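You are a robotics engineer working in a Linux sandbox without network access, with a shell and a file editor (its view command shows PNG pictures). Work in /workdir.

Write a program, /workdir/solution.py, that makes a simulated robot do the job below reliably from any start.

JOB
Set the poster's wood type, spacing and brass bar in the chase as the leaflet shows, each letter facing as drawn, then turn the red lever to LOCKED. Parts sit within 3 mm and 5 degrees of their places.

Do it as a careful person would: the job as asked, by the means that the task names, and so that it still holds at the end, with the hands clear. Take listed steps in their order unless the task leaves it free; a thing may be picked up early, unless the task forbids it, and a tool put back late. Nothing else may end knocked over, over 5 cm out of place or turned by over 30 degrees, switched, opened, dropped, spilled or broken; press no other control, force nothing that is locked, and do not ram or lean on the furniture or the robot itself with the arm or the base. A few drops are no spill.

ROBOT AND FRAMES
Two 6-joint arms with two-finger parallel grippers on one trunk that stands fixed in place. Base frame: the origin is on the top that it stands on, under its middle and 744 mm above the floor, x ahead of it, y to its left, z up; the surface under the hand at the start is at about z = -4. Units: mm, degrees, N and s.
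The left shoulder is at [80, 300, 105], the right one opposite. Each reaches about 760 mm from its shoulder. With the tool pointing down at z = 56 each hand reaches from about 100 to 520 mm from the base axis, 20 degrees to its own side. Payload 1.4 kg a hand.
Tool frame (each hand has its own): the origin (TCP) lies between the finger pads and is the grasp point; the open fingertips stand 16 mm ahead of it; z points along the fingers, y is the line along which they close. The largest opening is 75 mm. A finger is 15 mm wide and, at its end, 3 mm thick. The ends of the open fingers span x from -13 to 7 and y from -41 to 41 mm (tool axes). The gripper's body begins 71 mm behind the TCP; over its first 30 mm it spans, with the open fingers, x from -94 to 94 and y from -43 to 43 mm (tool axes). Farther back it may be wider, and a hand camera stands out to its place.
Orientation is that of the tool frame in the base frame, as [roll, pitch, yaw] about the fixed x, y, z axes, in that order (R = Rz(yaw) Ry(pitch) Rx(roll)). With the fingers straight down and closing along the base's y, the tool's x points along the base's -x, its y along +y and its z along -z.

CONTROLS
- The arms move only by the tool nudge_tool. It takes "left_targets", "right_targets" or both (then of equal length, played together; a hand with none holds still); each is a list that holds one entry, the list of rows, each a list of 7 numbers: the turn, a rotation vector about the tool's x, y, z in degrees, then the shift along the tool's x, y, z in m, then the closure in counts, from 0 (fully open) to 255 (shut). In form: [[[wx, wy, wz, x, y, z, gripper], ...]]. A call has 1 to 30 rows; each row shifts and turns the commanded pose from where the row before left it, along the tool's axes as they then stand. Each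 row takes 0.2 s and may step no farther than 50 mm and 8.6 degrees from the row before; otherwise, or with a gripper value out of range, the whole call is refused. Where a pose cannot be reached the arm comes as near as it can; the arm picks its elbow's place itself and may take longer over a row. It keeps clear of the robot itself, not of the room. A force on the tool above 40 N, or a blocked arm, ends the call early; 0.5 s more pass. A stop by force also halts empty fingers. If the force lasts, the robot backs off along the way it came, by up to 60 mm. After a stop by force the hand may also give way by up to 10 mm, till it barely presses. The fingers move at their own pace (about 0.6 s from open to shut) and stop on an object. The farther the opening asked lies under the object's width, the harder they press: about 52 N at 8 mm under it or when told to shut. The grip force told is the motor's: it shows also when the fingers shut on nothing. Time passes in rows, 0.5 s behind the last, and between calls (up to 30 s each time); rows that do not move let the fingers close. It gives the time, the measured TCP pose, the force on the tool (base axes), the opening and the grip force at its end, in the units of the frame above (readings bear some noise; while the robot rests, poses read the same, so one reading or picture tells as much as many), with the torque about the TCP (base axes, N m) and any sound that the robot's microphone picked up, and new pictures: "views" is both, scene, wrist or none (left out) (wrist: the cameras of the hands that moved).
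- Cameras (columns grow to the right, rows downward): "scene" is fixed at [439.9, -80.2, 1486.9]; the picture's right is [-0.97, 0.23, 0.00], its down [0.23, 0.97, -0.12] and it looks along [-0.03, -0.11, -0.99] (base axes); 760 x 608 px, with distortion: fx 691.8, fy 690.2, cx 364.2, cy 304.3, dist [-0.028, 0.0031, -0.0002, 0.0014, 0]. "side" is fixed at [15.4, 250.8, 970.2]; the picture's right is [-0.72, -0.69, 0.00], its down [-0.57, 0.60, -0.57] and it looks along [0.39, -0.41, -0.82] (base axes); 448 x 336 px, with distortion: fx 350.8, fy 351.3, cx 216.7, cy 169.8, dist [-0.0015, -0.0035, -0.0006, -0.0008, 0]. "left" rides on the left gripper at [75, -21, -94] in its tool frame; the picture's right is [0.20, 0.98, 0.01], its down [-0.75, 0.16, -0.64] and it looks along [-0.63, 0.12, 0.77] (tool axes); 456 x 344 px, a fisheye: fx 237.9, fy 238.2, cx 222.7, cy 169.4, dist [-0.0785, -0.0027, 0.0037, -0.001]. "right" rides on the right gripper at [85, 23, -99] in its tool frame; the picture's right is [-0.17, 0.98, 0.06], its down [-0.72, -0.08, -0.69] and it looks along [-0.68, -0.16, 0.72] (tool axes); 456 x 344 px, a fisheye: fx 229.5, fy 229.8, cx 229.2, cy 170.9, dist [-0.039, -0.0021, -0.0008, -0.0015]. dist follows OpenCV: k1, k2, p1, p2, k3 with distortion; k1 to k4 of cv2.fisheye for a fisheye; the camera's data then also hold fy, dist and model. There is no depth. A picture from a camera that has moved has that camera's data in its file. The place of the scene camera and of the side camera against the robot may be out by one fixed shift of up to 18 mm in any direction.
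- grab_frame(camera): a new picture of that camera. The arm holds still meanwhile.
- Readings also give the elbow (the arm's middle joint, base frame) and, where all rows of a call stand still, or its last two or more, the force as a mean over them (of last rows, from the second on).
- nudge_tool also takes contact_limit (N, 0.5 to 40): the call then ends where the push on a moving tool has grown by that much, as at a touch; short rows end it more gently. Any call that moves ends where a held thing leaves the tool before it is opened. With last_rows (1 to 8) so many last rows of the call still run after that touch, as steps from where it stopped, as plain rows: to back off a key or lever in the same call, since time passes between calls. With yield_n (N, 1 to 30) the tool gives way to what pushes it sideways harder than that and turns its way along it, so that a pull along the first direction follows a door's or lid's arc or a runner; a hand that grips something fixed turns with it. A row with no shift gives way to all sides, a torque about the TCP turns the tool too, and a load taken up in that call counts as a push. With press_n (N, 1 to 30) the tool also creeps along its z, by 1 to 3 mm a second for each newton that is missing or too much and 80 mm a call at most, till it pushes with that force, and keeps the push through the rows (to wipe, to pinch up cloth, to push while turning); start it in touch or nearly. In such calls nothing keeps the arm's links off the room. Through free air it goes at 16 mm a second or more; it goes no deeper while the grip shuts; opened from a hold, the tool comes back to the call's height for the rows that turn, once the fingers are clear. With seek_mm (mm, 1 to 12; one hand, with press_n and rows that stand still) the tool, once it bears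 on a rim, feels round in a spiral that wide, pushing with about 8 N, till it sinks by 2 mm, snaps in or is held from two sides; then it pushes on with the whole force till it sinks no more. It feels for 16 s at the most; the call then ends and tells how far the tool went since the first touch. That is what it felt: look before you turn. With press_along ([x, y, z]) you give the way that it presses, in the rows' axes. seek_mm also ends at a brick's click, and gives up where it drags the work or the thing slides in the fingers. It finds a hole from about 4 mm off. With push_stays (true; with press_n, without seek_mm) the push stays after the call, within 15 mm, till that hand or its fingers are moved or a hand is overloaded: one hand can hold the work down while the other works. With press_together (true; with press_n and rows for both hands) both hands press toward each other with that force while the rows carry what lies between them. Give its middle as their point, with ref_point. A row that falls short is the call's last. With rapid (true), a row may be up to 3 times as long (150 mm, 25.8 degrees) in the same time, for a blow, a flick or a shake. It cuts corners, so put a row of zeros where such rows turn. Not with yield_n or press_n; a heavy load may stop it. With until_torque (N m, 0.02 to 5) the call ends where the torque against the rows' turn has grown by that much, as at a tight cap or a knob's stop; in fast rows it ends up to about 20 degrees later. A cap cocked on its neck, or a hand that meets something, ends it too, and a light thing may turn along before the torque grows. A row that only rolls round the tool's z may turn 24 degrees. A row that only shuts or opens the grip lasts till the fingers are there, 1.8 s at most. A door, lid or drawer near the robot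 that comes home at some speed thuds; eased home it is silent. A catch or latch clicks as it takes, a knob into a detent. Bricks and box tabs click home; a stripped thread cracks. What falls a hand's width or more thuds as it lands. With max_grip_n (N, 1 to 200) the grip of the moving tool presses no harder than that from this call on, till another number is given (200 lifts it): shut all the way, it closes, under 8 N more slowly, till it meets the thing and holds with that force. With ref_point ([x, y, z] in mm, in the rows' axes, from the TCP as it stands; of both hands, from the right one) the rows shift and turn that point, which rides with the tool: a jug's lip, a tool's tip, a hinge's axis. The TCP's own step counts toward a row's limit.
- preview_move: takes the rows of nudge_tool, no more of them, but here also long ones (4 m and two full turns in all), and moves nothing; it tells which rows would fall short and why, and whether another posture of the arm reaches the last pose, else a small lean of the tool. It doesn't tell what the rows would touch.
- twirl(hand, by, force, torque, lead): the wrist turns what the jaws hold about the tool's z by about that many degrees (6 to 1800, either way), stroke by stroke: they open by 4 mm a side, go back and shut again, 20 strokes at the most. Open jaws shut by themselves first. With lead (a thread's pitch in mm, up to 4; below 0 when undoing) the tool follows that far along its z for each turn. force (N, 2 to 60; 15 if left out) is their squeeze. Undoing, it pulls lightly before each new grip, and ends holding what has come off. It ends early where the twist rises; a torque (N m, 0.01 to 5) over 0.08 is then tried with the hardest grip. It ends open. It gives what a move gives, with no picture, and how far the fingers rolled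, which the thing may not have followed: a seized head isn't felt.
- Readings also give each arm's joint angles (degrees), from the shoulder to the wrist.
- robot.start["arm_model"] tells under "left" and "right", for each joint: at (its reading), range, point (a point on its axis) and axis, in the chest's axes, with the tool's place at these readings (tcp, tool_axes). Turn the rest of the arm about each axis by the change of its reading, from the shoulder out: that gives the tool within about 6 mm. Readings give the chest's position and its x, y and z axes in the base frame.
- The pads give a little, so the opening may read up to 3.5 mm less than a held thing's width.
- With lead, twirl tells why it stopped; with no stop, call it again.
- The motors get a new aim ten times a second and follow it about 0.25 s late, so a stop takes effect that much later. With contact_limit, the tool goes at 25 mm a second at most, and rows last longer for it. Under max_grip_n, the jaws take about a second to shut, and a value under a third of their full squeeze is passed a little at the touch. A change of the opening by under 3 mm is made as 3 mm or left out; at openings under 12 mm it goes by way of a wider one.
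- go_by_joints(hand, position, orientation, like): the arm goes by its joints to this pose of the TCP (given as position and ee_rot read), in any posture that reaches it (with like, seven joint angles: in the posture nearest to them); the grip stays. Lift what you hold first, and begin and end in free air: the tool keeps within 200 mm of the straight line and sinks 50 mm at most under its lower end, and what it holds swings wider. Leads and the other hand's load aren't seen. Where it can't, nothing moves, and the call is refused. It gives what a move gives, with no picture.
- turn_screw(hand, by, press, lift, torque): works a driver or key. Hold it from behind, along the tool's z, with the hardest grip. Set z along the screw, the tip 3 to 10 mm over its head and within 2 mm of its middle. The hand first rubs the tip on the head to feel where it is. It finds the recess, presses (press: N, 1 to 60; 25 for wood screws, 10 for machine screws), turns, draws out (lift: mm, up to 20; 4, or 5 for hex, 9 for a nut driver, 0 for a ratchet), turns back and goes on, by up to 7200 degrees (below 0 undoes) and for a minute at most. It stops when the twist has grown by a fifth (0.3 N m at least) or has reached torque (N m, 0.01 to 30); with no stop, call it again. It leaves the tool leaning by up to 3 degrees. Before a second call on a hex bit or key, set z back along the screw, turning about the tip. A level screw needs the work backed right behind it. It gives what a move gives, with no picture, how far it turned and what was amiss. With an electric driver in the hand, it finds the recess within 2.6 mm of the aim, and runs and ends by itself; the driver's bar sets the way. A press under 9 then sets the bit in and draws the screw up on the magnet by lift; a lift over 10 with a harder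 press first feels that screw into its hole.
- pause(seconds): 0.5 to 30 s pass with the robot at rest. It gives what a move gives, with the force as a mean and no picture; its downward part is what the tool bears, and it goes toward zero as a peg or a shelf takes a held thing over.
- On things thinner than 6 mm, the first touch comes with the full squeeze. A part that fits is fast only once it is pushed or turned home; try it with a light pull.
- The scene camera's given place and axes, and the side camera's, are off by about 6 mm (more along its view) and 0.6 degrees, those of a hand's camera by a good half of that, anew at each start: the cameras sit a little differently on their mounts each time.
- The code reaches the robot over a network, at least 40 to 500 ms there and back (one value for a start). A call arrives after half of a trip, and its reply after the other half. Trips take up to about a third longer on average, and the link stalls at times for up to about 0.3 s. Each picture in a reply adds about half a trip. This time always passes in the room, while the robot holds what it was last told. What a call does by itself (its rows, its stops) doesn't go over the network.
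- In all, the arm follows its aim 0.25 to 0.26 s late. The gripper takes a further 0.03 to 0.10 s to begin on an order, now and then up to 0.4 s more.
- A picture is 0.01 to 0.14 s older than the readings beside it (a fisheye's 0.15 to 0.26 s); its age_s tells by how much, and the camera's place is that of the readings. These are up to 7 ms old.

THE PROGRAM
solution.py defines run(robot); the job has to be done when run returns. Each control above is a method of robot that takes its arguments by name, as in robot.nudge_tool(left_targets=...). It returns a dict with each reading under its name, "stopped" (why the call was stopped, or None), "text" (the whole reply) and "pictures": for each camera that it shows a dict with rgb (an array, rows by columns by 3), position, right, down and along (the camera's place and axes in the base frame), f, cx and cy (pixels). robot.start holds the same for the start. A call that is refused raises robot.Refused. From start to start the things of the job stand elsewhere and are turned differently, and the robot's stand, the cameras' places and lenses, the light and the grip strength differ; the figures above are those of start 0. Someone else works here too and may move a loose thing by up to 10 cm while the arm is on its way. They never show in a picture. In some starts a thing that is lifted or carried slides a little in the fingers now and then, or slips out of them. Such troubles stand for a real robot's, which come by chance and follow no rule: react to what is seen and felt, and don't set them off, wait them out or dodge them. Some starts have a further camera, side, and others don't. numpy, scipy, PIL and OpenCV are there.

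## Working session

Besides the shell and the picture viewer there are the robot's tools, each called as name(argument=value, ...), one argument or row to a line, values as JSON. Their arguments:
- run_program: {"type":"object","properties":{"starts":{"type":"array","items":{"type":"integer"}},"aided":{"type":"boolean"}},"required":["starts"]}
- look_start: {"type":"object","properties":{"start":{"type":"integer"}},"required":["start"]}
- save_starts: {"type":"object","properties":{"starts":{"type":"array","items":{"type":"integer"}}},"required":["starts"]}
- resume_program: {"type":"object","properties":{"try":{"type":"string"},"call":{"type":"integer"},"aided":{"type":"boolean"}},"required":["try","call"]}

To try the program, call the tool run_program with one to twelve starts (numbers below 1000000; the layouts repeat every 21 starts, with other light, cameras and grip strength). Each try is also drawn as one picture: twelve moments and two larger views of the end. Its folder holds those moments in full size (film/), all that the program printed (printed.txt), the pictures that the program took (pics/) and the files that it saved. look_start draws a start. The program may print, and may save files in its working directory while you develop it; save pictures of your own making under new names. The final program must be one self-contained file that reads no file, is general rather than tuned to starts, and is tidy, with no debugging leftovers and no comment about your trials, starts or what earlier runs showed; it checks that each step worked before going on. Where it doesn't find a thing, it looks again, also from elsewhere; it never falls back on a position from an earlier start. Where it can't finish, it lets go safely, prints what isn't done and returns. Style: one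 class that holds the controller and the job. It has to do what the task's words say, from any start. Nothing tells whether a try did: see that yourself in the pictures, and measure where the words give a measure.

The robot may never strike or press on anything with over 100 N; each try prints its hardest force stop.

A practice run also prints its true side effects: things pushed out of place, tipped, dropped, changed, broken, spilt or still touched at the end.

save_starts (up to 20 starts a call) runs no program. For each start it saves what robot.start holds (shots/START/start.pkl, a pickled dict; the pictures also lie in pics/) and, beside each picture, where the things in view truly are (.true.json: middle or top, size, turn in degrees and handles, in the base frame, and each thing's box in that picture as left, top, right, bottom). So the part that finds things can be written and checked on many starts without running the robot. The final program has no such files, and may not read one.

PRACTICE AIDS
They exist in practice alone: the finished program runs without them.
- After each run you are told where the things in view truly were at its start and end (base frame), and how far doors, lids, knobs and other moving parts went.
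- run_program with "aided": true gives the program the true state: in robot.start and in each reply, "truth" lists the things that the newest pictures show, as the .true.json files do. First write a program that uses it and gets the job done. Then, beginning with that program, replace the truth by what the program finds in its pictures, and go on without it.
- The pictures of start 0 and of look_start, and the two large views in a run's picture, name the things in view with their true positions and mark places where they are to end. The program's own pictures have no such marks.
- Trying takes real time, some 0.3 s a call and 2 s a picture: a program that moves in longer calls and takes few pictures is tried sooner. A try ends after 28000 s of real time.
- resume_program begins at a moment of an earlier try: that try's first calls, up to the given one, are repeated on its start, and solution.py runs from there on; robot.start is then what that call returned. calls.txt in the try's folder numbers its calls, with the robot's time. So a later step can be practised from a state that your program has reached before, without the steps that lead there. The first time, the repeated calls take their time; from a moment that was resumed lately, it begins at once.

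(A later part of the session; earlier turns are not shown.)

```bash
cd /workdir && cat src/p5_class.py
```

```text
class Typesetter:
    """Drives both arms and does the job. Poses are in the chase's frame: origin in the middle of its bed, x to
    its far wall, z up. A step that goes wrong raises RuntimeError and is tried again from what is then seen."""

    def __init__(self, robot):
        self.robot = robot
        self.reading = robot.start
        self.scale = 1.0
        self.scene = None
        self.table = np.zeros((0, 2), np.float32)
        self.cards = []
        self.loose = []
        self.shunned = []
        self.dropped = set()
        self.past = []
        self.disturbed = False
        self.places = np.zeros((0, 2))
        self.lines = []
        self.slots = []
        self.lever = OPEN
        self.locked = False
        self.random = np.random.default_rng(0)
        self.arms = [self.new_arm(hand) for hand in ('left', 'right')]

    # ---------------------------------------------------------------- arms

    def new_arm(self, hand):
        picture = self.reading['pictures'][hand]
        camera = axes_frame([picture[k] for k in ('right', 'down', 'along')], picture['position'])
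        arm = Record(hand=hand, chain=make_chain(self.reading, hand), opening=WIDEST, load=None, parked=False,
                     errors=np.zeros(15), base=np.eye(4), fix=np.eye(4), sense=0.0, q=None, sightings=[], mounts=[])
        self.read(arm)
        self.forget_aim(arm)
        arm.given_mount = arm.mount = inv(arm.aim) @ camera
        return arm

    def read(self, arm):
        R = Rotation.from_euler('xyz', self.reading[arm.hand + '_ee_rot'], degrees=True).as_matrix()
        joints = np.radians(self.reading[arm.hand + '_joint angles'])[JOINTS]
        q = inverse(arm.chain, frame(R, self.reading[arm.hand + '_position']), joints)
        q = joints if q is None else q
        if arm.q is not None:
            arm.sense = np.clip(arm.sense + (q[0] - arm.q[0]) / PLAY, -1, 1)
        arm.q, arm.width = q, self.reading[arm.hand + '_gripper_width']

    @staticmethod
    def forget_aim(arm):
        arm.aim, arm.goal = forward(arm.chain, arm.q), arm.q
        arm.lead = arm.strain = np.zeros(6)

    @staticmethod
    def corrections(arm, errors, sense):
        """Where the arm truly stands, and what to add to its joint readings."""
        foot = shift(*arm.chain.point[0])
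        return arm.base @ foot @ twist(errors[:6]) @ inv(foot), np.r_[sense * (errors[6] - PLAY), errors[7:12]]

    def posture(self, arm, q):
        """The true pose of the tool and the joints' places at these readings."""
        stand, offsets = self.corrections(arm, arm.errors, arm.sense)
        tool, joints, _ = links(arm.chain, q + offsets)
        return arm.fix @ stand @ tool, apply(arm.fix @ stand, joints)

    def tool(self, arm):
        return self.posture(arm, arm.q)[0]

    def solve(self, arm, tool, seed=None, margin=4 * DEG):
        """The readings at which the tool truly has that pose, or None."""
        stand, offsets = self.corrections(arm, arm.errors, arm.sense)
        q = inverse(arm.chain, inv(arm.fix @ stand) @ tool, seed)
        if q is None:
            return None
        q, (low, high) = q - offsets, arm.chain.range.T
        return q if (q > low + margin).all() and (q < high - margin).all() else None

    @staticmethod
    def rows(arm, poses, opening):
        closure = int(np.clip(round(255 * (1 - opening / WIDEST)), 0, 255))
        steps = [between(a, b) for a, b in zip([arm.aim] + poses, poses)]
        return {arm.hand + '_targets': [[(step[3:] / DEG).tolist() + (step[:3] / 1000).tolist() + [closure]
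                                         for step in steps]]}

    def send(self, arm, poses, views='none'):
        for k in range(0, len(poses), 30):
            self.reading = self.robot.nudge_tool(**self.rows(arm, poses[k:k + 30], arm.opening), views=views)
            arm.aim = poses[k:k + 30][-1]
            self.read(arm)
            if self.reading['stopped'] or 'out of reach' in self.reading['text']:
                self.forget_aim(arm)
                if self.reading['stopped'] or norm((poses[-1] - arm.aim)[:3, 3]) > 14:
                    raise RuntimeError(self.reading['stopped'] or f'the {arm.hand} arm fell short')
                return

    def straining(self, arm, q, point, force, torque=(0, 0, 0)):
        """How far the soft joints must be strained for a point of the tool to push with that force."""
        tool, points, axes = links(arm.chain, q)
        R = arm.base[:3, :3].T
        return (np.cross(axes, apply(tool, point) - points) @ R @ force + axes @ R @ torque) / STIFFNESS

    def follow(self, arm, path, touching=False):
        """Sends the arm through joint positions, aiming ahead by what friction and the load take. In free air,
        part of the miss is put down to a drift of the robot's commanded pose."""
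        poses = []
        for q in path:
            arm.lead, arm.goal = np.clip(arm.lead + 10 * (q - arm.goal), -SLACK, SLACK), q
            if arm.load and arm.load.kind in BRASS:
                q = q + self.straining(arm, q, arm.load.seat[:3, 3], (0, 0, BAR_WEIGHT * self.scale ** 3))
            last, pose = (poses or [arm.aim])[-1], forward(arm.chain, in_range(arm.chain, q + arm.lead))
            step = between(last, pose)
            n = int(max(norm(step[:3]) / 45, norm(step[3:]) / (8.3 * DEG))) + 1
            poses += [last @ twist(step * k / n) for k in range(1, n)] + [pose]
        self.send(arm, poses)
        if not touching:
            miss = between(forward(arm.chain, in_range(arm.chain, arm.goal)), forward(arm.chain, arm.q))
            if norm(miss[:3]) > 30 or norm(miss[3:]) > 7 * DEG:
                raise RuntimeError(f'the {arm.hand} arm is held up')
            arm.aim, arm.goal = arm.aim @ twist(miss / max(3.5, 0.7 * norm(miss[:3]))), arm.q

    def grip(self, arm, opening):
        arm.opening = opening
        self.send(arm, [arm.aim] * 3)

    def relax(self, arm):
        """Takes the push off whatever the hand bears on."""
        arm.goal, arm.lead, arm.strain = arm.q, np.zeros(6), np.zeros(6)
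        self.follow(arm, [arm.q], touching=True)

    def line(self, arm, tool, pace=8, force=None, torque=(0, 0, 0)):
        """Moves the tool straight to a pose, by pace mm a row. With a force, it is to push that hard there."""
        path = [arm.goal - arm.strain]
        start = self.posture(arm, path[0])[0]
        way = between(start, tool)
        n = int(max(norm(way[:3]), 120 * norm(way[3:])) / pace) + 1
        for k in range(1, n + 1):
            path.append(self.solve(arm, start @ twist(way * k / n), path[-1], margin=-8 * DEG))
            if path[-1] is None:
                raise RuntimeError(f'a pose is out of the {arm.hand} arm\'s reach')
        strain = np.zeros(6) if force is None else self.straining(arm, path[-1], PAD, force, torque)
        strains, arm.strain = np.linspace(arm.strain, strain, len(path)), strain
        self.follow(arm, (path + strains)[1:], touching=force is not None)

    def settle(self, arm, tool, within=1.5):
        """Moves the tool to a pose in free air, and again if it has come to rest too far off."""
        for leniency in (1, 1.15, 1.3, 1.6, 1 + 4 / within):
            self.line(arm, tool)
            miss = between(tool @ shift(*PAD), self.tool(arm) @ shift(*PAD))
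            if max(norm(miss[:3] * (1, 1, 0.7)), norm(miss[3:]) / (0.7 * DEG)) < within * leniency:
                return
        raise RuntimeError(f'something is in the {arm.hand} hand\'s way')

    # ----------------------------------------------------------- clearance

    def box(self, part):
        return part.pose, HALF[part.kind] * self.scale

    def parts(self, but=None):
        return [part for part in self.loose + [slot.part for slot in self.slots] if part and part is not but]

    def walls(self):
        boxes = []
        for side, normal in enumerate(NORMALS):
            away, length = np.roll(INNER, side)
            middle = (normal * (away + WALL / 2) + (0, 0, WALL_TOP / 2 - 1)) * self.scale
            half = np.array([WALL / 2, length + WALL, WALL_TOP / 2 + 1]) * self.scale
            boxes.append((shift(*middle) @ turn(z=side * 90 * DEG), half))
        return boxes

    def lever_pose(self, angle):
        return shift(*PIVOT * self.scale) @ turn(z=angle)

    def lever_boxes(self):
        boxes = [(shift(21.2, 0, LEVER_TOP / 2), (14.3, LEVER_WIDTH / 2, LEVER_TOP / 2))]
        boxes += [(shift(-1.8, 3.2, CAM_TOP / 2) @ turn(z=k * 30 * DEG), (12.8, 3.4, CAM_TOP / 2)) for k in range(6)]
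        return [(self.lever_pose(self.lever) @ rescaled(pose, self.scale), np.multiply(half, self.scale))
                for pose, half in boxes]

    def stands(self):
        """The robot's own fixed pieces: the low ones and the tall ones."""
        feet = [apply(self.corrections(arm, arm.errors, 0)[0], arm.chain.point[0])[:2] for arm in self.arms]
        heading = turn(z=wrap(np.arctan2(*(feet[0] - feet[1])[::-1]) - np.pi / 2, np.pi))
        *feet, middle = [shift(*foot, -BED * self.scale) @ heading for foot in feet + [np.mean(feet, 0)]]
        middle = middle @ shift(-self.arms[0].chain.point[0, 0])
        low = [(foot @ shift(z=3), np.array([37, 101, 3])) for foot in feet]
        tall = [(middle @ turn(y=-MAST_LEAN) @ shift(z=450), np.array([24, 24, 450]))]
        for spoke in (turn(z=k * 45 * DEG) for k in range(4)):
            low.append((middle @ spoke @ shift(z=10), np.array([53, 22, 10])))
            tall += [(pose @ spoke @ shift(z=55), np.array([36, 15, 55])) for pose in feet + [middle]]
        return low, tall

    def low_things(self, but=None):
        return self.walls() + self.lever_boxes() + self.stands()[0] + [self.box(part) for part in self.parts(but)]

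    def floors(self):
        return [(shift(z=-BED * self.scale - 20), np.array([900, 900, 20])),
                (shift(z=-20), at_height(INNER * self.scale, 20))]

    def in_chase(self, points):
        return (np.abs(points[..., :2]) < INNER * self.scale).all(-1)

    def hover(self):
        """The height at which the hand passes over the parts."""
        return max([HOVER] + [box_corners(self.box(part))[:, 2].max() + 16 for part in self.loose])

    def tall_things(self):
        return self.stands()[1] + [(pose @ shift(70), half + (70, 0, 0)) for pose, half in self.cards]

    def room(self, arm, q, things, opening=WIDEST):
        """How far the arm with its load stays from tall things and from itself, and how low it comes."""
        tool, joints = self.posture(arm, q)
        camera, wrist = arm.mount[:3, 3], np.array(WRIST) + (0, 0, 30)
        hand = [(finger_points(opening)[:, 1::2].reshape(-1, 3), 0), (np.linspace(camera, wrist, 6), 8), ([camera], 18),
                (list(itertools.product((-78, -44, -10), (-29, 0, 29), (-86,))), 17), ([wrist + (0, 0, 20)], 35)]
        if arm.load:
            hand.append((dense(box_corners((arm.load.seat, HALF[arm.load.kind] * self.scale)), 5), 0))
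        balls = [(apply(tool, points), radius) for points, radius in hand]
        in_hand = sum(len(points) for points, _ in balls)
        balls += [(np.linspace(joints[2], joints[3], 6), 40), (joints[4:], 40)]
        points = np.vstack([points for points, _ in balls])
        radii = np.concatenate([[radius] * len(points) for points, radius in balls])
        upper_arm, heights = np.linspace(joints[1], joints[2], 12), points[:, 2] - radii
        gaps = [box_distance(points, box) - radii for box in things] + [heights[radii > 0] - 12]
        gaps.append(norm(points[:in_hand, None] - upper_arm, axis=-1).min(1) - radii[:in_hand] - 38)
        return min(gap.min() for gap in gaps), heights.min()

    @staticmethod
    def from_foot(arm, points):
        return apply(inv(arm.base), points) - arm.chain.point[0]

    def reaches(self, arm, tool, opening, margin=4):
        """Whether the tool can come down to that pose from above. Near its own body the robot has the last word."""
        ahead, aside, _ = self.from_foot(arm, tool[:3, 3])
        if np.hypot(ahead, aside) > 650:
            return False
        stops, things = [None], self.tall_things()
        for pose in (shift(z=self.hover()) @ tool, tool):
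            stops.append(self.solve(arm, pose, stops[-1]))
            if stops[-1] is None or stops[-1][2] < STRETCHED or self.room(arm, stops[-1], things, opening)[0] < margin:
                return False
        if ahead > BODY_ZONE:
            return True
        self.make_way(arm)
        stops += [self.solve(arm, shift(-4, y, -4) @ tool, stops[-1], margin=0) for y in (-4, 4)]
        return all(q is not None for q in stops[1:]) and bool(self.route(arm, stops[1], opening, 20, stops[2:]))

    def arc(self, arm, stops):
        """A path through joint positions on which the tool rides a little higher than at the stops."""
        path = []
        for a, b in zip(stops, stops[1:]):
            start, end = (forward(arm.chain, q)[:3, 3] for q in (a, b))
            n = int(max(norm(b - a) / (7 * DEG), norm(end - start) / 30)) + 1
            for t in np.arange(1, n) / n:
                q = a + (b - a) * t
                tool, points, axes = links(arm.chain, q)
                rise = np.cross(axes, tool[:3, 3] - points)[:, 2] * (0, 1, 1, 0, 0, 0)
                height = start[2] + (end[2] - start[2]) * t + min(12, 6 * n * min(t, 1 - t))
                path.append(q + rise * max(height - tool[2, 3], 0) / (rise @ rise))
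            path.append(b)
        return path

    def clear_paths(self, arm, goal, opening, margin):
        """Paths to the goal that touch nothing: direct, or by way of folded postures."""
        things = self.tall_things()
        ends = np.min([self.room(arm, q, things, opening) for q in (arm.q, goal)], 0)
        need = np.minimum(ends - (1, 3), (margin, self.hover() - 8))
        swing = np.array([1, 0, 0, 0, 0, 1])
        here, there = FOLDED + swing * arm.q, FOLDED + swing * goal
        detours = ([here + (there - here) * t + self.random.uniform(-1, 1, 6) * (0.5, 0.3, 0.3, 0.15, 0.3, 1)
                    for t in np.sort(self.random.uniform(size=1 + k % 2))] for k in range(80))
        for vias in itertools.chain([[], [there], [here], [here, there]], detours):
            path = self.arc(arm, [arm.q, *(in_range(arm.chain, via, 0.1) for via in vias), goal])
            if all((self.room(arm, q, things, opening) >= need).all() for q in path[::-1]):
                yield path

    def route(self, arm, goal, opening, margin, beyond=()):
        """A clear path that the robot accepts too, along with what is to come beyond it; or None. The robot
        judges by the fingers as they stand, so near its body they are set first."""
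        near = self.from_foot(arm, self.posture(arm, goal)[0][:3, 3])[0] < BODY_ZONE
        for path in itertools.islice(self.clear_paths(arm, goal, opening, margin), 8):
            if near and not arm.load and abs(arm.width - opening) > 5:
                self.grip(arm, opening)
            rows = path[::-(len(path) // 25 + 1)][::-1]
< truncated lines 281-297 >
....arms:
            if other is not arm and not other.parked:
                self.rise(other)
                self.park(other)

    def travel(self, arm, tool, margin=20):
        """Takes the tool over the table to a pose, with the other arm out of the way."""
        self.make_way(arm)
        self.rise(arm)
        self.swing_to(arm, tool, margin)

    def swing_to(self, arm, tool, margin=20):
        arm.fix, arm.parked = np.eye(4), False
        goal = self.solve(arm, tool, margin=DEG)
        if goal is None:
            raise RuntimeError(f'a pose is out of the {arm.hand} arm\'s reach')
        self.go(arm, goal, margin)

    def park(self, arm, swing=SWINGS[0]):
        """Swings the folded arm outward, off the table."""
        goal = FOLDED - (swing * DEG, 0, 0, 0, 0, 0)
        if self.scene is None:
            self.follow(arm, self.arc(arm, [arm.q, np.r_[arm.q[0], goal[1:]], goal]))
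        else:
            self.go(arm, goal)
        arm.parked = True

    # ------------------------------------------------------------- looking

    def look(self, arm):
        """A picture from the hand's camera with the hand itself, the robot's stands and the cards masked."""
        self.send(arm, [arm.aim] * 2, views='wrist')
        camera = self.tool(arm) @ turn(*arm.errors[12:]) @ arm.mount
        view = make_view(self.reading['pictures'][arm.hand], camera, self.scale, 3)
        hand = np.zeros(view.gray.shape, np.uint8)
        for finger in finger_points(arm.width):
            uv = project(view.lens, apply(inv(arm.mount), finger))
            cv2.fillConvexPoly(hand, cv2.convexHull(uv[:64].round().astype(np.int32)), 1)
            cv2.fillConvexPoly(hand, cv2.convexHull(uv[56:].round().astype(np.int32)), 1)
        body = (self.tool(arm) @ shift(-40, 0, -110), np.array([58, 70, 48]))
        view.hidden |= grow(hand, 2 if arm.mounts else 12)
        low, tall = self.stands()
        view = screened(view, [body] + self.cards + tall)
        view.solids = self.walls() + low
        level(view, ~view.hidden & (norm(plane_spots(view, 0) - camera[:3, 3], axis=-1) < 450))
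        return view

    def sight_chase(self, arm, view, doubt=0.6):
        """Corrects the arm's pose by the chase's frame in the picture; tells whether that worked."""
        held = [(self.tool(arm) @ arm.load.seat, HALF[arm.load.kind] * self.scale + 3)] if arm.load else []
        clear = screened(view, [self.box(part) for part in self.parts()] + held)
        if len(arm.sightings) < 3:
            guess, doubt, reaches = find_chase(clear, 90, 15), 20, (20, 12, 8, 4, 3, 2)
        else:
            guess, reaches = rescaled(view.pose, 1 / self.scale), (9, 5, 3, 2, 2)
        fit = fit_edges(clear, guess, chase_edges, [doubt] * 3 + [doubt / 250] * 3, reaches)
        if fit.hits < 60 or fit.share < 0.6:
            return False
        spread = np.linalg.inv(fit.info + 1e-6 * np.eye(6)) + np.diag(np.square([0.4] * 3 + [0.12 * DEG] * 3))
        arm.sightings.append((arm.q, arm.sense, fit.pose, np.linalg.cholesky(np.linalg.inv(spread)).T))
        camera = rescaled(fit.pose, self.scale)
        arm.fix, view.pose = camera @ inv(view.pose) @ arm.fix, camera
        return True

    def calibrate(self, arm, scale_doubt):
        """Fits the arm's stand, joint errors and camera, and the work's scale, to its sightings of the chase."""
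        degrees = (0.7, 0.7, 3, 0.1, 1.5, 1.5, 2.5, 2.5, 2.5, 0.3, 0.3, 0.3)
        sigma = np.r_[20, 20, 15, np.radians(degrees), scale_doubt]

        def misses(x):
            errors, scale = x[:-1] * sigma[:-1], self.scale + x[-1] * sigma[-1]
            rows = [x]
            for q, sense, seen, weight in arm.sightings:
                stand, offsets = self.corrections(arm, errors, sense)
                camera = stand @ forward(arm.chain, q + offsets) @ turn(*errors[12:]) @ arm.mount
                miss = weight @ between(seen, rescaled(camera, 1 / scale))
                rows.append(miss / (1 + miss @ miss / 16) ** 0.25)
            return np.concatenate(rows)

        x = least_squares(misses, np.r_[arm.errors, 0] / sigma, method='lm', ftol=1e-5).x * sigma
        arm.errors, arm.fix = x[:-1], np.eye(4)
        self.scale += x[-1]

    def viewpoints(self, arm, count):
        """Safe poses, as unlike as can be, from which the hand's camera sees much of the chase."""
        things, lens, found = self.tall_things(), self.robot.start['pictures'][arm.hand], []
        outline = chase_edges(np.array([0, 0, 200]))[0] * self.scale
        for _ in range(20000):
            q = self.random.uniform((-60, -15, 20, 40, 65, -100), (90, 75, 120, 84, 115, 100)) * DEG
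            tool = self.posture(arm, q)[0]
            camera = tool @ arm.mount
            if tool[2, 2] > -0.8 or not 140 < camera[2, 3] < 250 or norm(camera[:2, 3]) > 260:
                continue
            uv = project(lens, apply(inv(camera), outline)) - (lens['cx'], lens['cy'])
            sight = np.mean((norm(uv, axis=1) < 200) & (uv[:, 1] > -150) & (uv[:, 1] < 25))
            if sight > 0.5 and (np.array(self.room(arm, q, things)) > (45, 70)).all():
                found.append((sight - norm(camera[:3, 3]) / 600, q))
        if not found:
            raise RuntimeError(f'the {arm.hand} hand cannot see the chase')
        pool = np.array([q for _, q in sorted(found, key=lambda f: -f[0])[:max(30, len(found) // 2)]])
        chosen = [pool[0]]
        while len(chosen) < count:
            apart = norm((pool[:, None] - chosen) * (2, 1, 1, 1, 1, 0.5), axis=-1).min(1)
            chosen.append(pool[apart.argmax()])
        return [self.posture(arm, q)[0] for q in chosen]

    def learn_arm(self, arm, scale_doubt):
        """Finds where the hand's camera sits against the fingers, and the arm against the chase."""
        for tool in self.viewpoints(arm, 12):
            if len(arm.sightings) == 7:
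                break
            try:
                self.travel(arm, tool, margin=40)
            except RuntimeError:
                continue
            view = self.look(arm)
            whole = Record(**{**vars(view), 'hidden': np.zeros_like(view.hidden)})
            fit = fit_edges(whole, arm.given_mount, finger_edges, [3] * 3 + [0.006] * 3, (14, 10, 7, 5, 3, 2, 2))
            if fit.share > 0.6:
                arm.mounts.append(between(arm.given_mount, fit.pose))
                arm.mount = arm.given_mount @ twist(np.median(arm.mounts, 0))
            if self.sight_chase(arm, view, 3):
                self.calibrate(arm, scale_doubt if len(arm.sightings) > 3 else 1e-5)
        if len(arm.sightings) < 3:
            raise RuntimeError(f'the {arm.hand} hand\'s camera does not find the chase')

    def overhead(self, pose):
        view = make_view(self.robot.grab_frame(camera='scene')['pictures']['scene'], pose, self.scale, 0.5)
        level(view, box_outline(view, (np.eye(4), np.array([200, 400, 1])))[0])
        return view

    def find_workplace(self):
        """Finds the chase and the cards from above, with the arms swung out of the picture."""
        picture = self.robot.start['pictures']['scene']
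        camera = axes_frame([picture[k] for k in ('right', 'down', 'along')], picture['position'])
        for swing in SWINGS:
            for arm in self.arms:
                self.park(arm, swing)
            view = self.overhead(shift(-330) @ camera)
            guess = find_chase(view, 500, 45)
            fit = fit_edges(view, guess, chase_edges, (20, 20, 40, 0.005, 0.005, 0.05), (6, 4, 3, 2, 2))
            if fit.share > 0.65:
                break
        else:
            raise RuntimeError('the chase is not in sight')
        self.scene, self.scale = fit.pose, camera[2, 3] / fit.pose[2, 3]
        view.pose = rescaled(self.scene, self.scale)
        self.cards = find_cards(view)
        for arm in self.arms:
            arm.base = view.pose @ inv(camera)
        self.arms.sort(key=lambda arm: norm(self.posture(arm, arm.q)[1][0]))
        for arm, scale_doubt in zip(self.arms, (0.02, 0.002)):
            self.learn_arm(arm, scale_doubt)

    def take_in(self, view, near=None):
        """Brings the list of loose parts up to date with a picture, all of it or round one part."""
        spots = plane_spots(view, 8)
        region = (self.on_table(spots) > 15) & (norm(spots - view.pose[:3, 3], axis=-1) < 2 * view.pose[2, 3])
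        if near:
            region &= box_distance(spots, self.box(near)) < 25
        inside = self.in_chase(spots)
        known = self.walls() + self.lever_boxes() + [self.box(slot.part) for slot in self.slots if slot.part]
        view, kept = screened(view, [(pose, half + 2) for pose, half in known + self.stands()[0]]), []
        for part in self.loose:
            shape = box_outline(view, self.box(part))[0]
            if part is near or self.tumbled(part) or not (shape & region).any() or self.shown(view, part) < 0.8:
                kept.append(part)
            elif part.sure or view.close:
                fit = self.refit(view, part)
                if plausible(fit) and norm(fit.pose[:2, 3] - part.pose[:2, 3]) < 7:
                    part.pose = self.grounded(fit.pose, part) if near else part.pose
                    kept.append(part)
        self.loose = kept
        self.discover(view, region & ~inside, -BED * self.scale, 0, known)
        self.discover(view, region & inside, 0, 0.75, known)

    def discover(self, view, region, floor, least, known):
        """Adds the parts that are new on the floor in a region of the picture, if at least that share of them shows."""
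        rest = screened(view, [(part.pose, self.box(part)[1] + 2) for part in self.loose])
        for fit in find_parts(rest, region, floor):
            middle = at_height(fit.pose[:2, 3], floor + HALF[fit.kind][2] * self.scale)
            pose = shift(*middle) @ turn(z=yaw_of(fit.pose))
            part = Record(kind=fit.kind, pose=pose, rivals=fit.rivals, sure=False, askew=False, failed=[])
            shunned = any(p.kind == fit.kind and norm(p.pose[:3, 3] - middle) < 6 for p in self.shunned)
            if (fit.shown > least and (view.close or not shunned)
                    and clearance(middle, known + [self.box(p) for p in self.loose]) > 3
                    and self.on_table(box_corners(self.box(part))).min() > 0):
                self.loose.append(part)
                if part.kind in self.dropped & OTHER_SIDE.keys():
                    self.roll_over(part)

    @staticmethod
    def tumbled(part):
        return part.askew or part.kind in FALLEN

    def clue(self, view, kind, but=None, past=()):
        """A picture's evidence for a part, with the robot's stands masked and the other things allowed for."""
        things = [(box, [IRON]) for box in self.walls()] + [(box, [RED, COLOUR['bar']]) for box in self.lever_boxes()]
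        for part in self.parts(but):
            things.append((self.box(part), [COLOUR[RIGHTED[part.kind]]] + [INK] * (RIGHTED[part.kind] in GLYPH)))
        return evidence(screened(view, [(pose, half + 8) for pose, half in self.stands()[0]]), kind, things, past)

    def note(self, part, pose):
        """Notes how a part lies, given the pose of its upright kind. It is askew unless it is flat on the floor."""
        part.kind, part.pose = lying(RIGHTED[part.kind], pose)
        floor = 0 if self.in_chase(pose[:3, 3]) else -BED * self.scale
        part.askew = box_corners(self.box(part))[:4, 2].max() > floor + 4
        if not part.askew:
            part.pose = shift(*pose[:2, 3], floor + self.box(part)[1][2]) @ turn(z=yaw_of(part.pose))
        if part.kind in ROLLED.values():
            self.roll_over(part)

    def roll_over(self, part):
        """Notes that a plain part lies on its other side. Pictures hardly tell the two apart, so one that has been
        dropped counts as rolled until the fingers have measured it."""
        kind = OTHER_SIDE[part.kind]
        part.pose = shift(z=(HALF[kind][2] - HALF[part.kind][2]) * self.scale) @ part.pose
        part.kind, part.failed = kind, []

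    def stock(self, kind):
        parts = [part for part in self.loose if RIGHTED[part.kind] == kind]
        return sorted(parts, key=lambda part: (len(part.failed), norm(part.pose[:2, 3])))

    def forget(self, part):
        self.loose = [other for other in self.loose if other is not part]

    def shun(self, part):
        """Forgets a false find, so that the view from above does not bring it back."""
        self.forget(part)
        self.shunned.append(part)

    def shown(self, view, part):
        """The share of a part's top that the picture shows."""
        uv = pixels(view, dense(box_corners((part.pose, self.box(part)[1] * (0.8, 0.8, 1)))[4:], 6))
        return 1 - sample(view.hidden.astype(np.float32), uv[None], 1).mean()

    def refit(self, view, part):
        own = screened(view, self.walls() + [self.box(other) for other in self.parts(part)], self.box(part))
        return fit_part(own, part.kind, part.pose, (6, 6, view.doubt, 0.01, 0.01, 0.1), (3, 2, 1.5, 1, 0.7, 0.7, 0.7))

    @staticmethod
    def grounded(pose, part):
        """A fitted pose, level and at the height that the part is known to have."""
        return shift(*pose[:2, 3], part.pose[2, 3]) @ turn(z=yaw_of(pose))

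    def on_table(self, points):
        """How far points lie within the table's outline."""
        side = np.roll(self.table, -1, 0) - self.table
        inward = np.c_[-side[:, 1], side[:, 0]] / norm(side, axis=1)[:, None]
        return (points[..., :2] @ inward.T - (self.table * inward).sum(1)).min(-1)

    def survey(self, swing=SWINGS[0]):
        """A picture of the whole table from above; notes the table's outline and the places that show."""
        robot = []
        for arm in sorted(self.arms, key=lambda arm: arm.parked):
            self.park(arm, swing)
            tool, joints = self.posture(arm, arm.q)
            robot += [(shift(*point), np.full(3, 36)) for point in dense(np.vstack([joints[1:], tool[:3, 3]]), 5)[:-4]]
        view = self.overhead(rescaled(self.scene, self.scale))
        if not len(self.table):
            self.cards = find_cards(view)
        low, tall = self.stands()
        view = screened(view, self.cards + robot + tall)
        view.solids = self.walls() + low
        bare = (norm(blur(view.image - 1, 1) @ TONES, axis=-1) < 0.2) & ~view.hidden
        patches = cv2.connectedComponents((~grow(~bare, 3)).astype(np.uint8))[1]
        by_chase = patches[box_outline(view, (np.eye(4), at_height(INNER * self.scale + 80, 1)))[0] & (patches > 0)]
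        top = on_plane(view, np.argwhere(np.isin(patches, by_chase))[:, ::-1], 0)[:, :2]
        self.table = cv2.convexHull(np.vstack([self.table, top]).astype(np.float32))[:, 0]
        spots = self.table_spots(25)
        unseen = sample(grow(view.hidden, 22).astype(np.float32), pixels(view, at_height(spots, 0))[None], 1)[0]
        self.places = spots[unseen == 0]
        return view
```

```bash
cd /workdir && sed -n 1,400p src/p6_job.py
```

```text
    def stance(self, spot, yaws, opening, margin=8, past=0):
        """An arm and a tool pose with the fingertips at a spot, or so far past it that the camera has it in plain
        view. The arm at work and its present turn come first, unless it would have to stretch."""
        options = []
        for arm, yaw, tilt in itertools.product(self.arms, yaws, TILTS):
            tool = shift(*spot) @ turn(z=yaw) @ shift(past) @ upright(tilt)
            swing = abs(wrap(yaw - yaw_of(self.tool(arm))))
            options.append((abs(tilt) / 10 + 2 * arm.parked + swing / 2 + self.stretch(arm, tool), arm, tool))
        for _, arm, tool in sorted(options, key=lambda option: option[0]):
            if self.reaches(arm, tool, opening, margin):
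                arm.opening = opening
                return arm, tool
        raise RuntimeError('a place is out of reach')

    def stretch(self, arm, pose):
        return max(norm(self.from_foot(arm, pose[:3, 3])[:2]) - 410, 0) / 25

    def look_at(self, spot, yaws=()):
        """Takes a close picture of a spot, with the hand turned one of these ways if there is room for that."""
        for turns, past in itertools.product((yaws, range(0, 360, 45)), (45, 10)):
            try:
                arm, tool = self.stance(at_height(spot[:2], 15), np.radians(turns), WIDEST, 15, past)
            except RuntimeError:
                continue
            self.travel(arm, shift(z=self.hover()) @ tool)
            return arm, self.look(arm)
        raise RuntimeError('a place cannot be looked at')

    def fit_flat(self, view, part):
        others, family = self.low_things(part), next(family for family in FAMILIES if part.kind in family)
        own = screened(view, others, self.box(part))
        fits = [self.refit(view, part)] + identify(own, apply(part.pose, (0, 0, -self.box(part)[1][2])), 20, family)
        fits = [fit for fit in filter(None, fits)
                if fit.misfit < 0.35 and fit.hue_misfit < 1 and clearance(fit.pose[:3, 3], others) > 3]
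        return max(fits, key=lambda fit: fit.gain, default=None)

    def fit_tumbled(self, view, part):
        kind, others, prior = RIGHTED[part.kind], self.low_things(part), part.pose @ frame(LIE[part.kind])
        clue, spots = self.clue(view, kind, part), self.random.normal(prior[:2, 3], 8, (240, 2))
        fit = resting_pose(kind, clue, spots, self.floors() + others, self.random, prior)
        if fit and kind in SPACERS:
            own = screened(view, others, (fit.pose, HALF[kind] * self.scale))
            return fit if fit_metal(own, kind, fit.pose, np.repeat((2, 0.05), 3)).misfit < 0.45 else None
        return fit

    def inspect(self, arm, view, part):
        """Finds what a loose part is and how it lies against the hand, and what lies round it. Away from the
        chase, a small offset is taken for the arm's error."""
        sighted, tumbled = norm(part.pose[:2, 3]) < 180 * self.scale and self.sight_chase(arm, view), self.tumbled(part)
        fit = self.fit_tumbled(view, part) if tumbled else self.fit_flat(view, part)
        if fit is None:
            self.shun(part)
            self.take_in(view)
            raise RuntimeError(f'the {part.kind} is not where it was')
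        error = np.r_[(part.pose - fit.pose)[:2, 3], -fit.afloat if tumbled else (part.pose - fit.pose)[2, 3]]
        fix = shift(z=error[2]) if sighted or norm(error[:2]) > 15 else shift(*error)
        arm.fix, view.pose, part.sure = fix @ arm.fix, fix @ view.pose, True
        if tumbled:
            self.note(part, fix @ fit.pose)
        else:
            part.kind, part.pose = fit.kind, self.grounded(fix @ fit.pose, part)
            self.take_in(view, part)

    def trace(self, kind, view, past):
        """Looks for a part that may lie any way up, where the view from above differs from the past ones."""
        spots = plane_spots(view, 10)
        view = screened(view, [self.box(part) for part in self.shunned if part.askew and not past])
        view.hidden |= self.on_table(spots) < 5
        clue = self.clue(view, kind, past=past)
        odds = blur(np.maximum(clue.faces[..., :2].max(2), 0.001), 2).ravel().astype(float) ** 3
        spots = self.random.choice(spots.reshape(-1, 3)[:, :2], 300, p=odds / odds.sum())
        fit = resting_pose(kind, clue, spots, self.floors() + self.low_things(), self.random)
        if fit:
            part = Record(rivals=(), sure=False, askew=True, failed=[])
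            part.kind, part.pose = lying(kind, fit.pose)
            self.loose.append(part)
            try:
                self.inspect(*self.look_at(part.pose[:3, 3], self.random.uniform(0, 360, 3)), part)
                self.dropped.add(kind)
            except RuntimeError:
                self.shun(part)

    def search(self, kind):
        """Looks for a missing part, step by step: from above, at parts it may be taken for, over the whole table."""
        for swing in SWINGS:
            view = self.survey(swing)
            if kind in self.dropped:
                yield self.trace(kind, view, self.past)
            yield self.take_in(view)
        kinds = [part.kind for part in self.parts()]
        spare = {kind for kind in kinds if kinds.count(kind) > sum(slot.kind == kind for slot in self.slots)}
        doubtful = [part for part in self.loose if (part.kind in spare or not part.sure)
                    and any({part.kind, kind} <= set(family) for family in FAMILIES)]
        for part in sorted(doubtful, key=lambda part: (part.kind not in spare, kind not in part.rivals)):
            with contextlib.suppress(RuntimeError):
                self.inspect(*self.look_at(part.pose[:3, 3]), part)
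            yield
        for spot in sorted(self.table_spots(130), key=norm):
            with contextlib.suppress(RuntimeError):
                self.take_in(self.look_at(spot)[1])
            yield
        for swing in SWINGS:
            yield self.trace(kind, self.survey(swing), [])

    def find(self, kind, count):
        for _ in itertools.chain([None], self.search(kind)):
            if len(self.stock(kind)) >= count:
                return
        self.shunned = []
        raise RuntimeError(f'the {kind} is nowhere to be seen')

    # ------------------------------------------------------------ planning

    def lay_out(self):
        """The forme's slots. A line is built up from one wall, so that its wider end piece comes last."""
        far = INNER[0]
        for kinds in FORME:
            side = 1 if SIZE[kinds[0]][0] > SIZE[kinds[-1]][0] else -1
            edge, line = INNER[1], []
            for kind in kinds[::-side]:
                half = HALF[kind]
                pose = rescaled(shift(far - half[1], side * (edge - half[0]), half[2]) @ turn(z=-90 * DEG), self.scale)
                line.append(Record(kind=kind, pose=pose, side=side, before=line[-1] if line else None,
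                                   last=len(line) == len(kinds) - 1, part=None, home=False))
                edge -= 2 * half[0]
            far -= SIZE[kinds[0]][1]
            self.lines.append(line)
            self.slots += line

    def way_in(self, slot):
        """A part's poses on its way in: come down beside its place, moved up to its neighbour, and laid down.
        It is laid short of its slot, which leaves room for the far finger."""
        away = shift(y=-slot.side)[:3, 3]
        rest = shift(-4.2 if slot.kind == 'bar' else -SHORT * self.scale) @ slot.pose
        if SIZE[slot.kind][0] < 20:
            rest = shift(*11 * away) @ rest
            return shift(z=4) @ rest, shift(z=4) @ rest, rest
        if slot.kind in STRIPS:
            touch = shift(z=11 * self.scale) @ rest @ turn(y=-slot.side * 7 * DEG)
            return shift(-2.5, 9 * away[1], 5) @ touch, touch, rest
        touch = shift(z=WALL_TOP * self.scale + 2 if slot.last else 3) @ rest
        gap = (slot.before.part.pose - slot.before.pose)[:3, 3] @ away if slot.before else 0
        return shift(*(max(gap, 0) + 5) * away) @ touch, touch, rest

    def grips(self, part, skews=(0,)):
        """Ways to hold a part, the plain ones first. The seat is the part's pose in the tool's frame."""
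        half, found = self.box(part)[1], []
        tips = (10.5, 13.5) if part.kind in GLYPH else (5.5, 8.5)
        offsets = (0, 14, -14, 22, -22, 35, -35) if part.kind in STRIPS else (0, 3, -3, 6, -6, 10, -10)
        widest = 30 if part.kind in ROLLED else WIDEST - 8
        for side, skew, tilt, offset, tip in itertools.product(range(4), skews, TILTS, offsets, tips):
            width, length = 2 * half[1 - side % 2], half[side % 2]
            span = (width + 20 * abs(np.sin(skew * DEG))) / np.cos(skew * DEG)
            if span < widest and abs(offset) + max(width / 2 * abs(np.tan(skew * DEG)), 5) < length:
                tool = (turn(z=side * 90 * DEG) @ shift(offset, 0, tip * self.scale - half[2]) @ turn(z=skew * DEG)
                        @ upright(tilt))
                cost = abs(tilt / 10) ** 1.5 + 3 * abs(offset) / length + (tip - tips[0]) / 1.5 + abs(skew) / 3
                found.append(Record(seat=inv(tool), side=side, skew=skew, tilt=tilt, offset=offset, width=width,
                                    span=span, cost=cost))
        return sorted(found, key=lambda grip: grip.cost)

    @staticmethod
    def leeway(grip, pose, things):
        """How far each finger can stand off a part that lies among things; 0 if there is no room."""
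        tool = pose @ inv(grip.seat)
        return next((gap for gap in (8, 5, 3) if all(finger_clearance(tool, grip.span + k * gap, things) > gap / 3
                                                     for k in (2, 1))), 0)

    def neighbours(self, part):
        things = self.low_things(part) + (self.floors() if part.askew else [])
        return [box for box in things if box_distance(part.pose[:3, 3], box) < 160]

    def ways_to_take(self, part, skews):
        """The arms and grips that can take a part from where it lies, best first."""
        things, grips, beyond = self.neighbours(part), [], set()
        for grip in self.grips(part, skews):
            gap = self.leeway(grip, part.pose, things)
            grip.cost += (8 - gap) ** 2 / 6 + 2 * part.failed.count(grip.side)
            grip.cost += 10 * abs(part.pose[2, :3] @ grip.seat[1, :3])
            grip.opening = min(grip.span + 2 * gap, WIDEST)
            grips += [grip] * (gap > 0)
        for arm, grip in sorted(itertools.product(self.arms, grips), key=lambda way: way[1].cost + way[0].parked / 2):
            alike = (arm.hand, grip.side, grip.skew, grip.tilt, round(grip.seat[0, 3] / 14))
            if alike not in beyond and self.reaches(arm, part.pose @ inv(grip.seat), grip.opening):
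                yield arm, grip
            else:
                beyond.add(alike)

    def admits(self, slot, arm, seat, gap=2):
        """Whether a part that is held so can be brought to its slot."""
        if abs(seat[1, 1]) < 0.9:
            return False
        tools = [pose @ inv(seat) for pose in self.way_in(slot)]
        things = self.walls() + self.lever_boxes()
        if slot.before:
            things.append((slot.before.pose, HALF[slot.before.kind] * self.scale + (0, 30, 0)))
        opening = SIZE[slot.kind][1] * self.scale + 6
        return (all(finger_clearance(tool, opening, things) > gap for tool in tools)
                and all(self.reaches(arm, shift(z=tools[2][2, 3] - tool[2, 3]) @ tool, opening) for tool in tools[::2]))

    @staticmethod
    def seats(kind, seat):
        """The seat, and for a part that looks the same when turned round, that one too."""
        return [seat, seat @ turn(z=np.pi)][:1 + (kind in EITHER_WAY)]

    def table_spots(self, step):
        grid = np.stack(np.meshgrid(np.arange(-400, 400, step), np.arange(-700, 700, step)), -1).reshape(-1, 2)
        return grid[self.on_table(grid) > 50]

    def unhandiness(self, part, arms, spots):
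        """How ill spots suit a part that these arms are to take: too near, far or far back, or cramped."""
        room = np.min([box_distance(spots, box) for box in self.low_things(part) + self.tall_things()], 0)
        far = np.max([np.abs(norm(self.from_foot(arm, spots)[:, :2], axis=1) - 320) for arm in arms], 0)
        ahead = self.from_foot(arms[0], spots)[:, 0]
        return np.maximum(far, 80) + norm(spots, axis=1) / 5 - 2 * np.minimum(room, 70) - 2 * np.minimum(ahead, 60)

    def free_places(self, part, arms):
        """Poses on the bare table for a part, the handiest for these arms first."""
        half, things = self.box(part)[1], self.low_things(part) + self.tall_things()
        things.append((np.eye(4), at_height(INNER * self.scale, 20)))
        spots = at_height(self.places, half[2] - BED * self.scale)
        room = np.min([box_distance(spots, box) for box in things], 0)
        spots = spots[(room > half[1] + 18) & (self.from_foot(arms[0], spots)[:, 0] > BODY_ZONE + 10)]
        for spot in spots[np.argsort(self.unhandiness(part, arms, spots))[:25]]:
            for yaw in np.arange(12) * 30 * DEG:
                pose = shift(*spot) @ turn(z=yaw)
                outline = dense(box_corners((pose, half))[:4], 8)
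                if clearance(outline, things) > 16 and self.on_table(outline).min() > 25:
                    yield pose

    def righting(self, part, arm, held):
        """A pose on the bare table from which a fallen part tips over toward upright, or None. For that the hand has
        to take it leaning far over its face, which the camera must see, and to lay it down leaning the other way."""
        seat = min(self.seats(part.kind, held), key=lambda seat: seat[2, 0])
        if seat[2, 0] > -0.5 or apply(inv(seat), arm.mount[:3, 3])[0] < 50:
            return None
        half, tipped = self.box(part)[1], turn(y=-RIGHTING)
        tipped = shift(z=np.abs(tipped[2, :3]) @ half - half[2]) @ tipped
        tools = (pose @ tipped @ inv(seat) for pose in self.free_places(part, [arm]))
        return next((tool @ held for tool in tools if self.reaches(arm, tool, WIDEST)), None)

    def plan(self, part, slot=None):
        """An arm and a grip to take a part with, and where to lay it, unless that grip can bring it to the slot."""
        def serves(arm, seat):
            return self.righting(part, arm, seat) is not None if fallen else self.admits(slot, arm, seat)

        fallen = part.kind in FALLEN
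        takes, sets = {}, {}
        for arm, grip in self.ways_to_take(part, (0,)):
            if takes and grip.cost > min(best.cost for _, best in takes.values()) + (9 if fallen else 4.5):
                break
            takes.setdefault((arm.hand, grip.side), (arm, grip))
            if (slot or fallen) and any(serves(arm, seat) for seat in self.seats(part.kind, grip.seat)):
                return arm, grip, self.righting(part, arm, grip.seat) if fallen else None
        takes = list(takes.values())
        for grip, arm in itertools.product(self.grips(part) if (slot or fallen) and takes else [], self.arms):
            if sets and grip.cost > min(best.cost for _, best in sets.values()) + 2:
                break
            if (arm.hand, grip.side) not in sets and serves(arm, grip.seat):
                sets[arm.hand, grip.side] = arm, grip
        pairs = itertools.product(takes, sets.values()) if slot or fallen else zip(takes, takes)
        for (arm, grip), (setter, hold) in sorted(pairs, key=lambda pair: pair[0][1].cost + pair[1][1].cost)[:12]:
            for pose in self.free_places(part, (arm, setter)):
                visits = [(arm, inv(grip.seat))] + [(setter, turn(z=a) @ inv(hold.seat)) for a in (-0.15, 0.15)]
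                if all(self.reaches(visitor, pose @ tool, WIDEST, 4 if fallen else 12) for visitor, tool in visits):
                    return arm, grip, pose
        return None

    def plan_drag(self, part):
        """An arm, a grip that need not be square, and the step by which it slides a part to a handier place."""
        half, things = self.box(part)[1], self.low_things(part)
        steps = at_height(list(itertools.product(range(-60, 61, 15), repeat=2)), 0)
        steps = steps[norm(steps, axis=1) > 20]
        outline = dense(box_corners((part.pose, half * (1, 1, 0.5)))[:4], 8)
        for arm, grip in itertools.islice(self.ways_to_take(part, (0, 12, -12, 24, -24, 36, -36)), 4):
            for step in steps[np.argsort(self.unhandiness(part, [arm], part.pose[:3, 3] + steps))]:
                way, tool = np.linspace(0, step, 6)[1:], part.pose @ inv(grip.seat)
                if (clearance(outline + way[:, None], things) > min(clearance(outline, things) - 1, 8)
                        and all(finger_clearance(shift(*to) @ tool, grip.span + 10, things) > 2 for to in way)
                        and self.on_table(outline + step).min() > 10
                        and self.reaches(arm, shift(*step) @ tool, grip.opening)):
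                    return arm, grip, step
        return None

    def plan_shove(self, part):
        """An arm, the pose of its shut fingers beside a part, and the step that shoves it to a handier place."""
        (pose, half), things, options = self.box(part), self.low_things(part) + self.cards, []
        outline = dense(box_corners((pose, half * (1, 1, 0.5)))[:4], 8)
        draws = self.random.uniform((-0.5, 45, -np.pi, -0.65, -0.65), (0.5, 85, np.pi, 0.65, 0.65), (3000, 5))
        for side, (askew, length, yaw, *slant) in enumerate(draws):
            track = pose @ turn(z=side * 90 * DEG + askew)
            tool = turn(*slant) @ turn(z=yaw) @ upright(0)
            x, y, z = apply(tool, finger_points(0)).reshape(-1, 3).T
            low, lead = z < z.min() + 7, x[z < z.min() + 2 * half[2] - 4].max()
            face = min(np.roll(half[:2], side) / (np.cos(askew), abs(np.sin(askew))))
            tool = track @ shift(-face - lead - 10, -y[low].mean(), 4 - half[2] - z.min()) @ tool
            options.append((30 * (norm(slant) + abs(askew)) + 3 * (lead - x[low].max()), tool, length * track[:3, 0]))
        ends = pose[:3, 3] + 0.85 * np.array([step for _, _, step in options])
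        options = [(cost + ill, arm, tool, step) for arm in self.arms
                   for ill, (cost, tool, step) in zip(self.unhandiness(part, [arm], ends), options)]
        for _, arm, tool, step in sorted(options, key=lambda option: option[0])[:3000]:
            way = np.linspace(0, step, 9)[1:]
            if (clearance(outline + way[:, None], things) > min(clearance(outline, things) - 1, 6)
                    and finger_clearance(tool, 0, things + [(pose, half)]) > 4
                    and self.on_table(outline + step).min() > 20
                    and all(finger_clearance(shift(*to) @ tool, 0, things) > 3 for to in way)
                    and all(self.reaches(arm, stop, 0, 10) for stop in (tool, shift(*step) @ tool))):
                return arm, inv(pose) @ tool, step
        return None

    # ------------------------------------------------------------ handling

    def rise(self, arm, extra=0):
        """Lifts the hand until the fingers and their load are over the parts: straight up, where it can."""
        height = self.hover() + extra
        for _ in range(3):
            lowest = self.room(arm, arm.q, [])[1]
            if lowest < height - 7:
                tool = shift(z=height - lowest) @ self.tool(arm)
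                out = arm.base[:3, :2] @ self.from_foot(arm, tool[:3, 3])[:2]
                ends = (shift(*aside * out / norm(out)) @ tool for aside in (0, -10, 10, -25, 25))
                reachable = (end for end in ends if self.solve(arm, shift(z=8) @ end, arm.q, 0) is not None)
                self.line(arm, next(reachable, tool))

    def touch_down(self, arm):
        """Lowers the hand until it or its load bears on something."""
        goal = self.tool(arm)
        for _ in range(30):
            goal[2, 3] = self.tool(arm)[2, 3] - 8
            self.line(arm, goal, pace=2, force=(0, 0, 0))
            if self.tool(arm)[2, 3] - goal[2, 3] > 6:
                break
        self.relax(arm)

    def approach(self, arm, part, hold, opening):
        """Brings the hand over a part and makes sure that it lies as planned; hold is the tool's pose against it."""
        kind, planned, arm.opening = part.kind, part.pose, opening
        self.travel(arm, shift(z=self.hover()) @ planned @ hold)
        self.inspect(arm, self.look(arm), part)
        part.pose = min(self.seats(part.kind, part.pose), key=lambda pose: norm(between(planned, pose)[3:]))
        moved = between(planned, part.pose)
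        if part.kind != kind or norm(moved[:3]) > 10 or norm(moved[3:]) > 12 * DEG:
            raise RuntimeError(f'the {kind} does not lie as it seemed to')
        return part.pose @ hold

    def shove(self, part, arm, hold, step):
        part.failed.append(None)
        tool = self.approach(arm, part, hold, 0)
        if finger_clearance(tool, 0, self.low_things()) < 2:
            raise RuntimeError(f'there is no room beside the {part.kind}')
        self.settle(arm, shift(z=24) @ tool, within=2)
        self.settle(arm, tool, within=2)
        self.forget(part)
        self.line(arm, shift(*step) @ tool, pace=5, force=(0, 0, 0))
        self.line(arm, shift(*0.85 * step) @ tool)
        self.rise(arm, 8)
        self.take_in(self.look(arm))

    def drag(self, part, arm, grip, step):
        place = shift(*step) @ part.pose
        self.pick(arm, part, grip)
        self.line(arm, shift(z=1.5) @ place @ inv(part.seat), pace=5, force=(0, 0, 0))
        self.let_go(arm, place, 6)

    def pick(self, arm, part, grip):
        part.failed.append(grip.side)
        kind, tool = part.kind, self.approach(arm, part, inv(grip.seat), grip.opening)
        gap = self.leeway(grip, part.pose, self.neighbours(part))
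        if not gap:
            raise RuntimeError(f'there is no room beside the {kind}')
        arm.opening = min(grip.opening, grip.span + 2 * gap)
        above = max(18, 2 * self.box(part)[1][2] * (kind in FALLEN))
        self.settle(arm, shift(*above * part.pose[:3, 2]) @ tool, within=gap / 3)
        if kind in ROLLED and not part.askew:
            self.touch_down(arm)
            felt = apply(self.tool(arm), finger_points(arm.width))[..., 2].min()
            arm.fix = shift(z=box_corners(self.box(part))[:, 2].min() - felt) @ arm.fix
        self.settle(arm, tool)
        self.grip(arm, 0)
        misses = np.abs(arm.width + 0.65 - 2 * self.box(part)[1])
        if kind == 'wide' and not grip.skew and misses[grip.side % 2] < 1.5:
            part.pose = part.pose @ turn(z=90 * DEG)
            raise RuntimeError('the wide block lies the other way round')
        if kind in OTHER_SIDE and not (grip.skew or part.askew) and misses[2] < 1.1:
            self.roll_over(part)
            raise RuntimeError(f'the {kind} lies on another side')
        if not grip.width - 3.5 < arm.width < grip.span + 2 + part.askew:
            raise RuntimeError(f'the fingers did not close on the {kind}')
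        moved = between(inv(grip.seat), inv(part.pose) @ self.tool(arm)) * (1, 0, 1, 0, 1, 0)
        part.seat, part.width, part.failed = inv(twist(moved)) @ grip.seat, grip.width, []
        arm.load = part
        self.forget(part)
        self.past[1:] = self.past[1:][-2:] + [self.robot.grab_frame(camera='scene')['pictures']['scene']['rgb']]

    def plain_ground(self, arm, tool):
        """A pose near this one from which the hand's camera sees the load against bare ground."""
        outline = dense(box_corners((tool @ arm.load.seat, self.box(arm.load)[1] + 5)), 3)
        way = outline - (tool @ arm.mount)[:3, 3]
        ground = np.vstack([outline + way * (z - outline[:, 2:]) / np.minimum(way[:, 2:], -1) for z in (0, 15)])
        steps = at_height(list(itertools.product(range(-135, 46, 15), range(-90, 91, 15))), 0)
```

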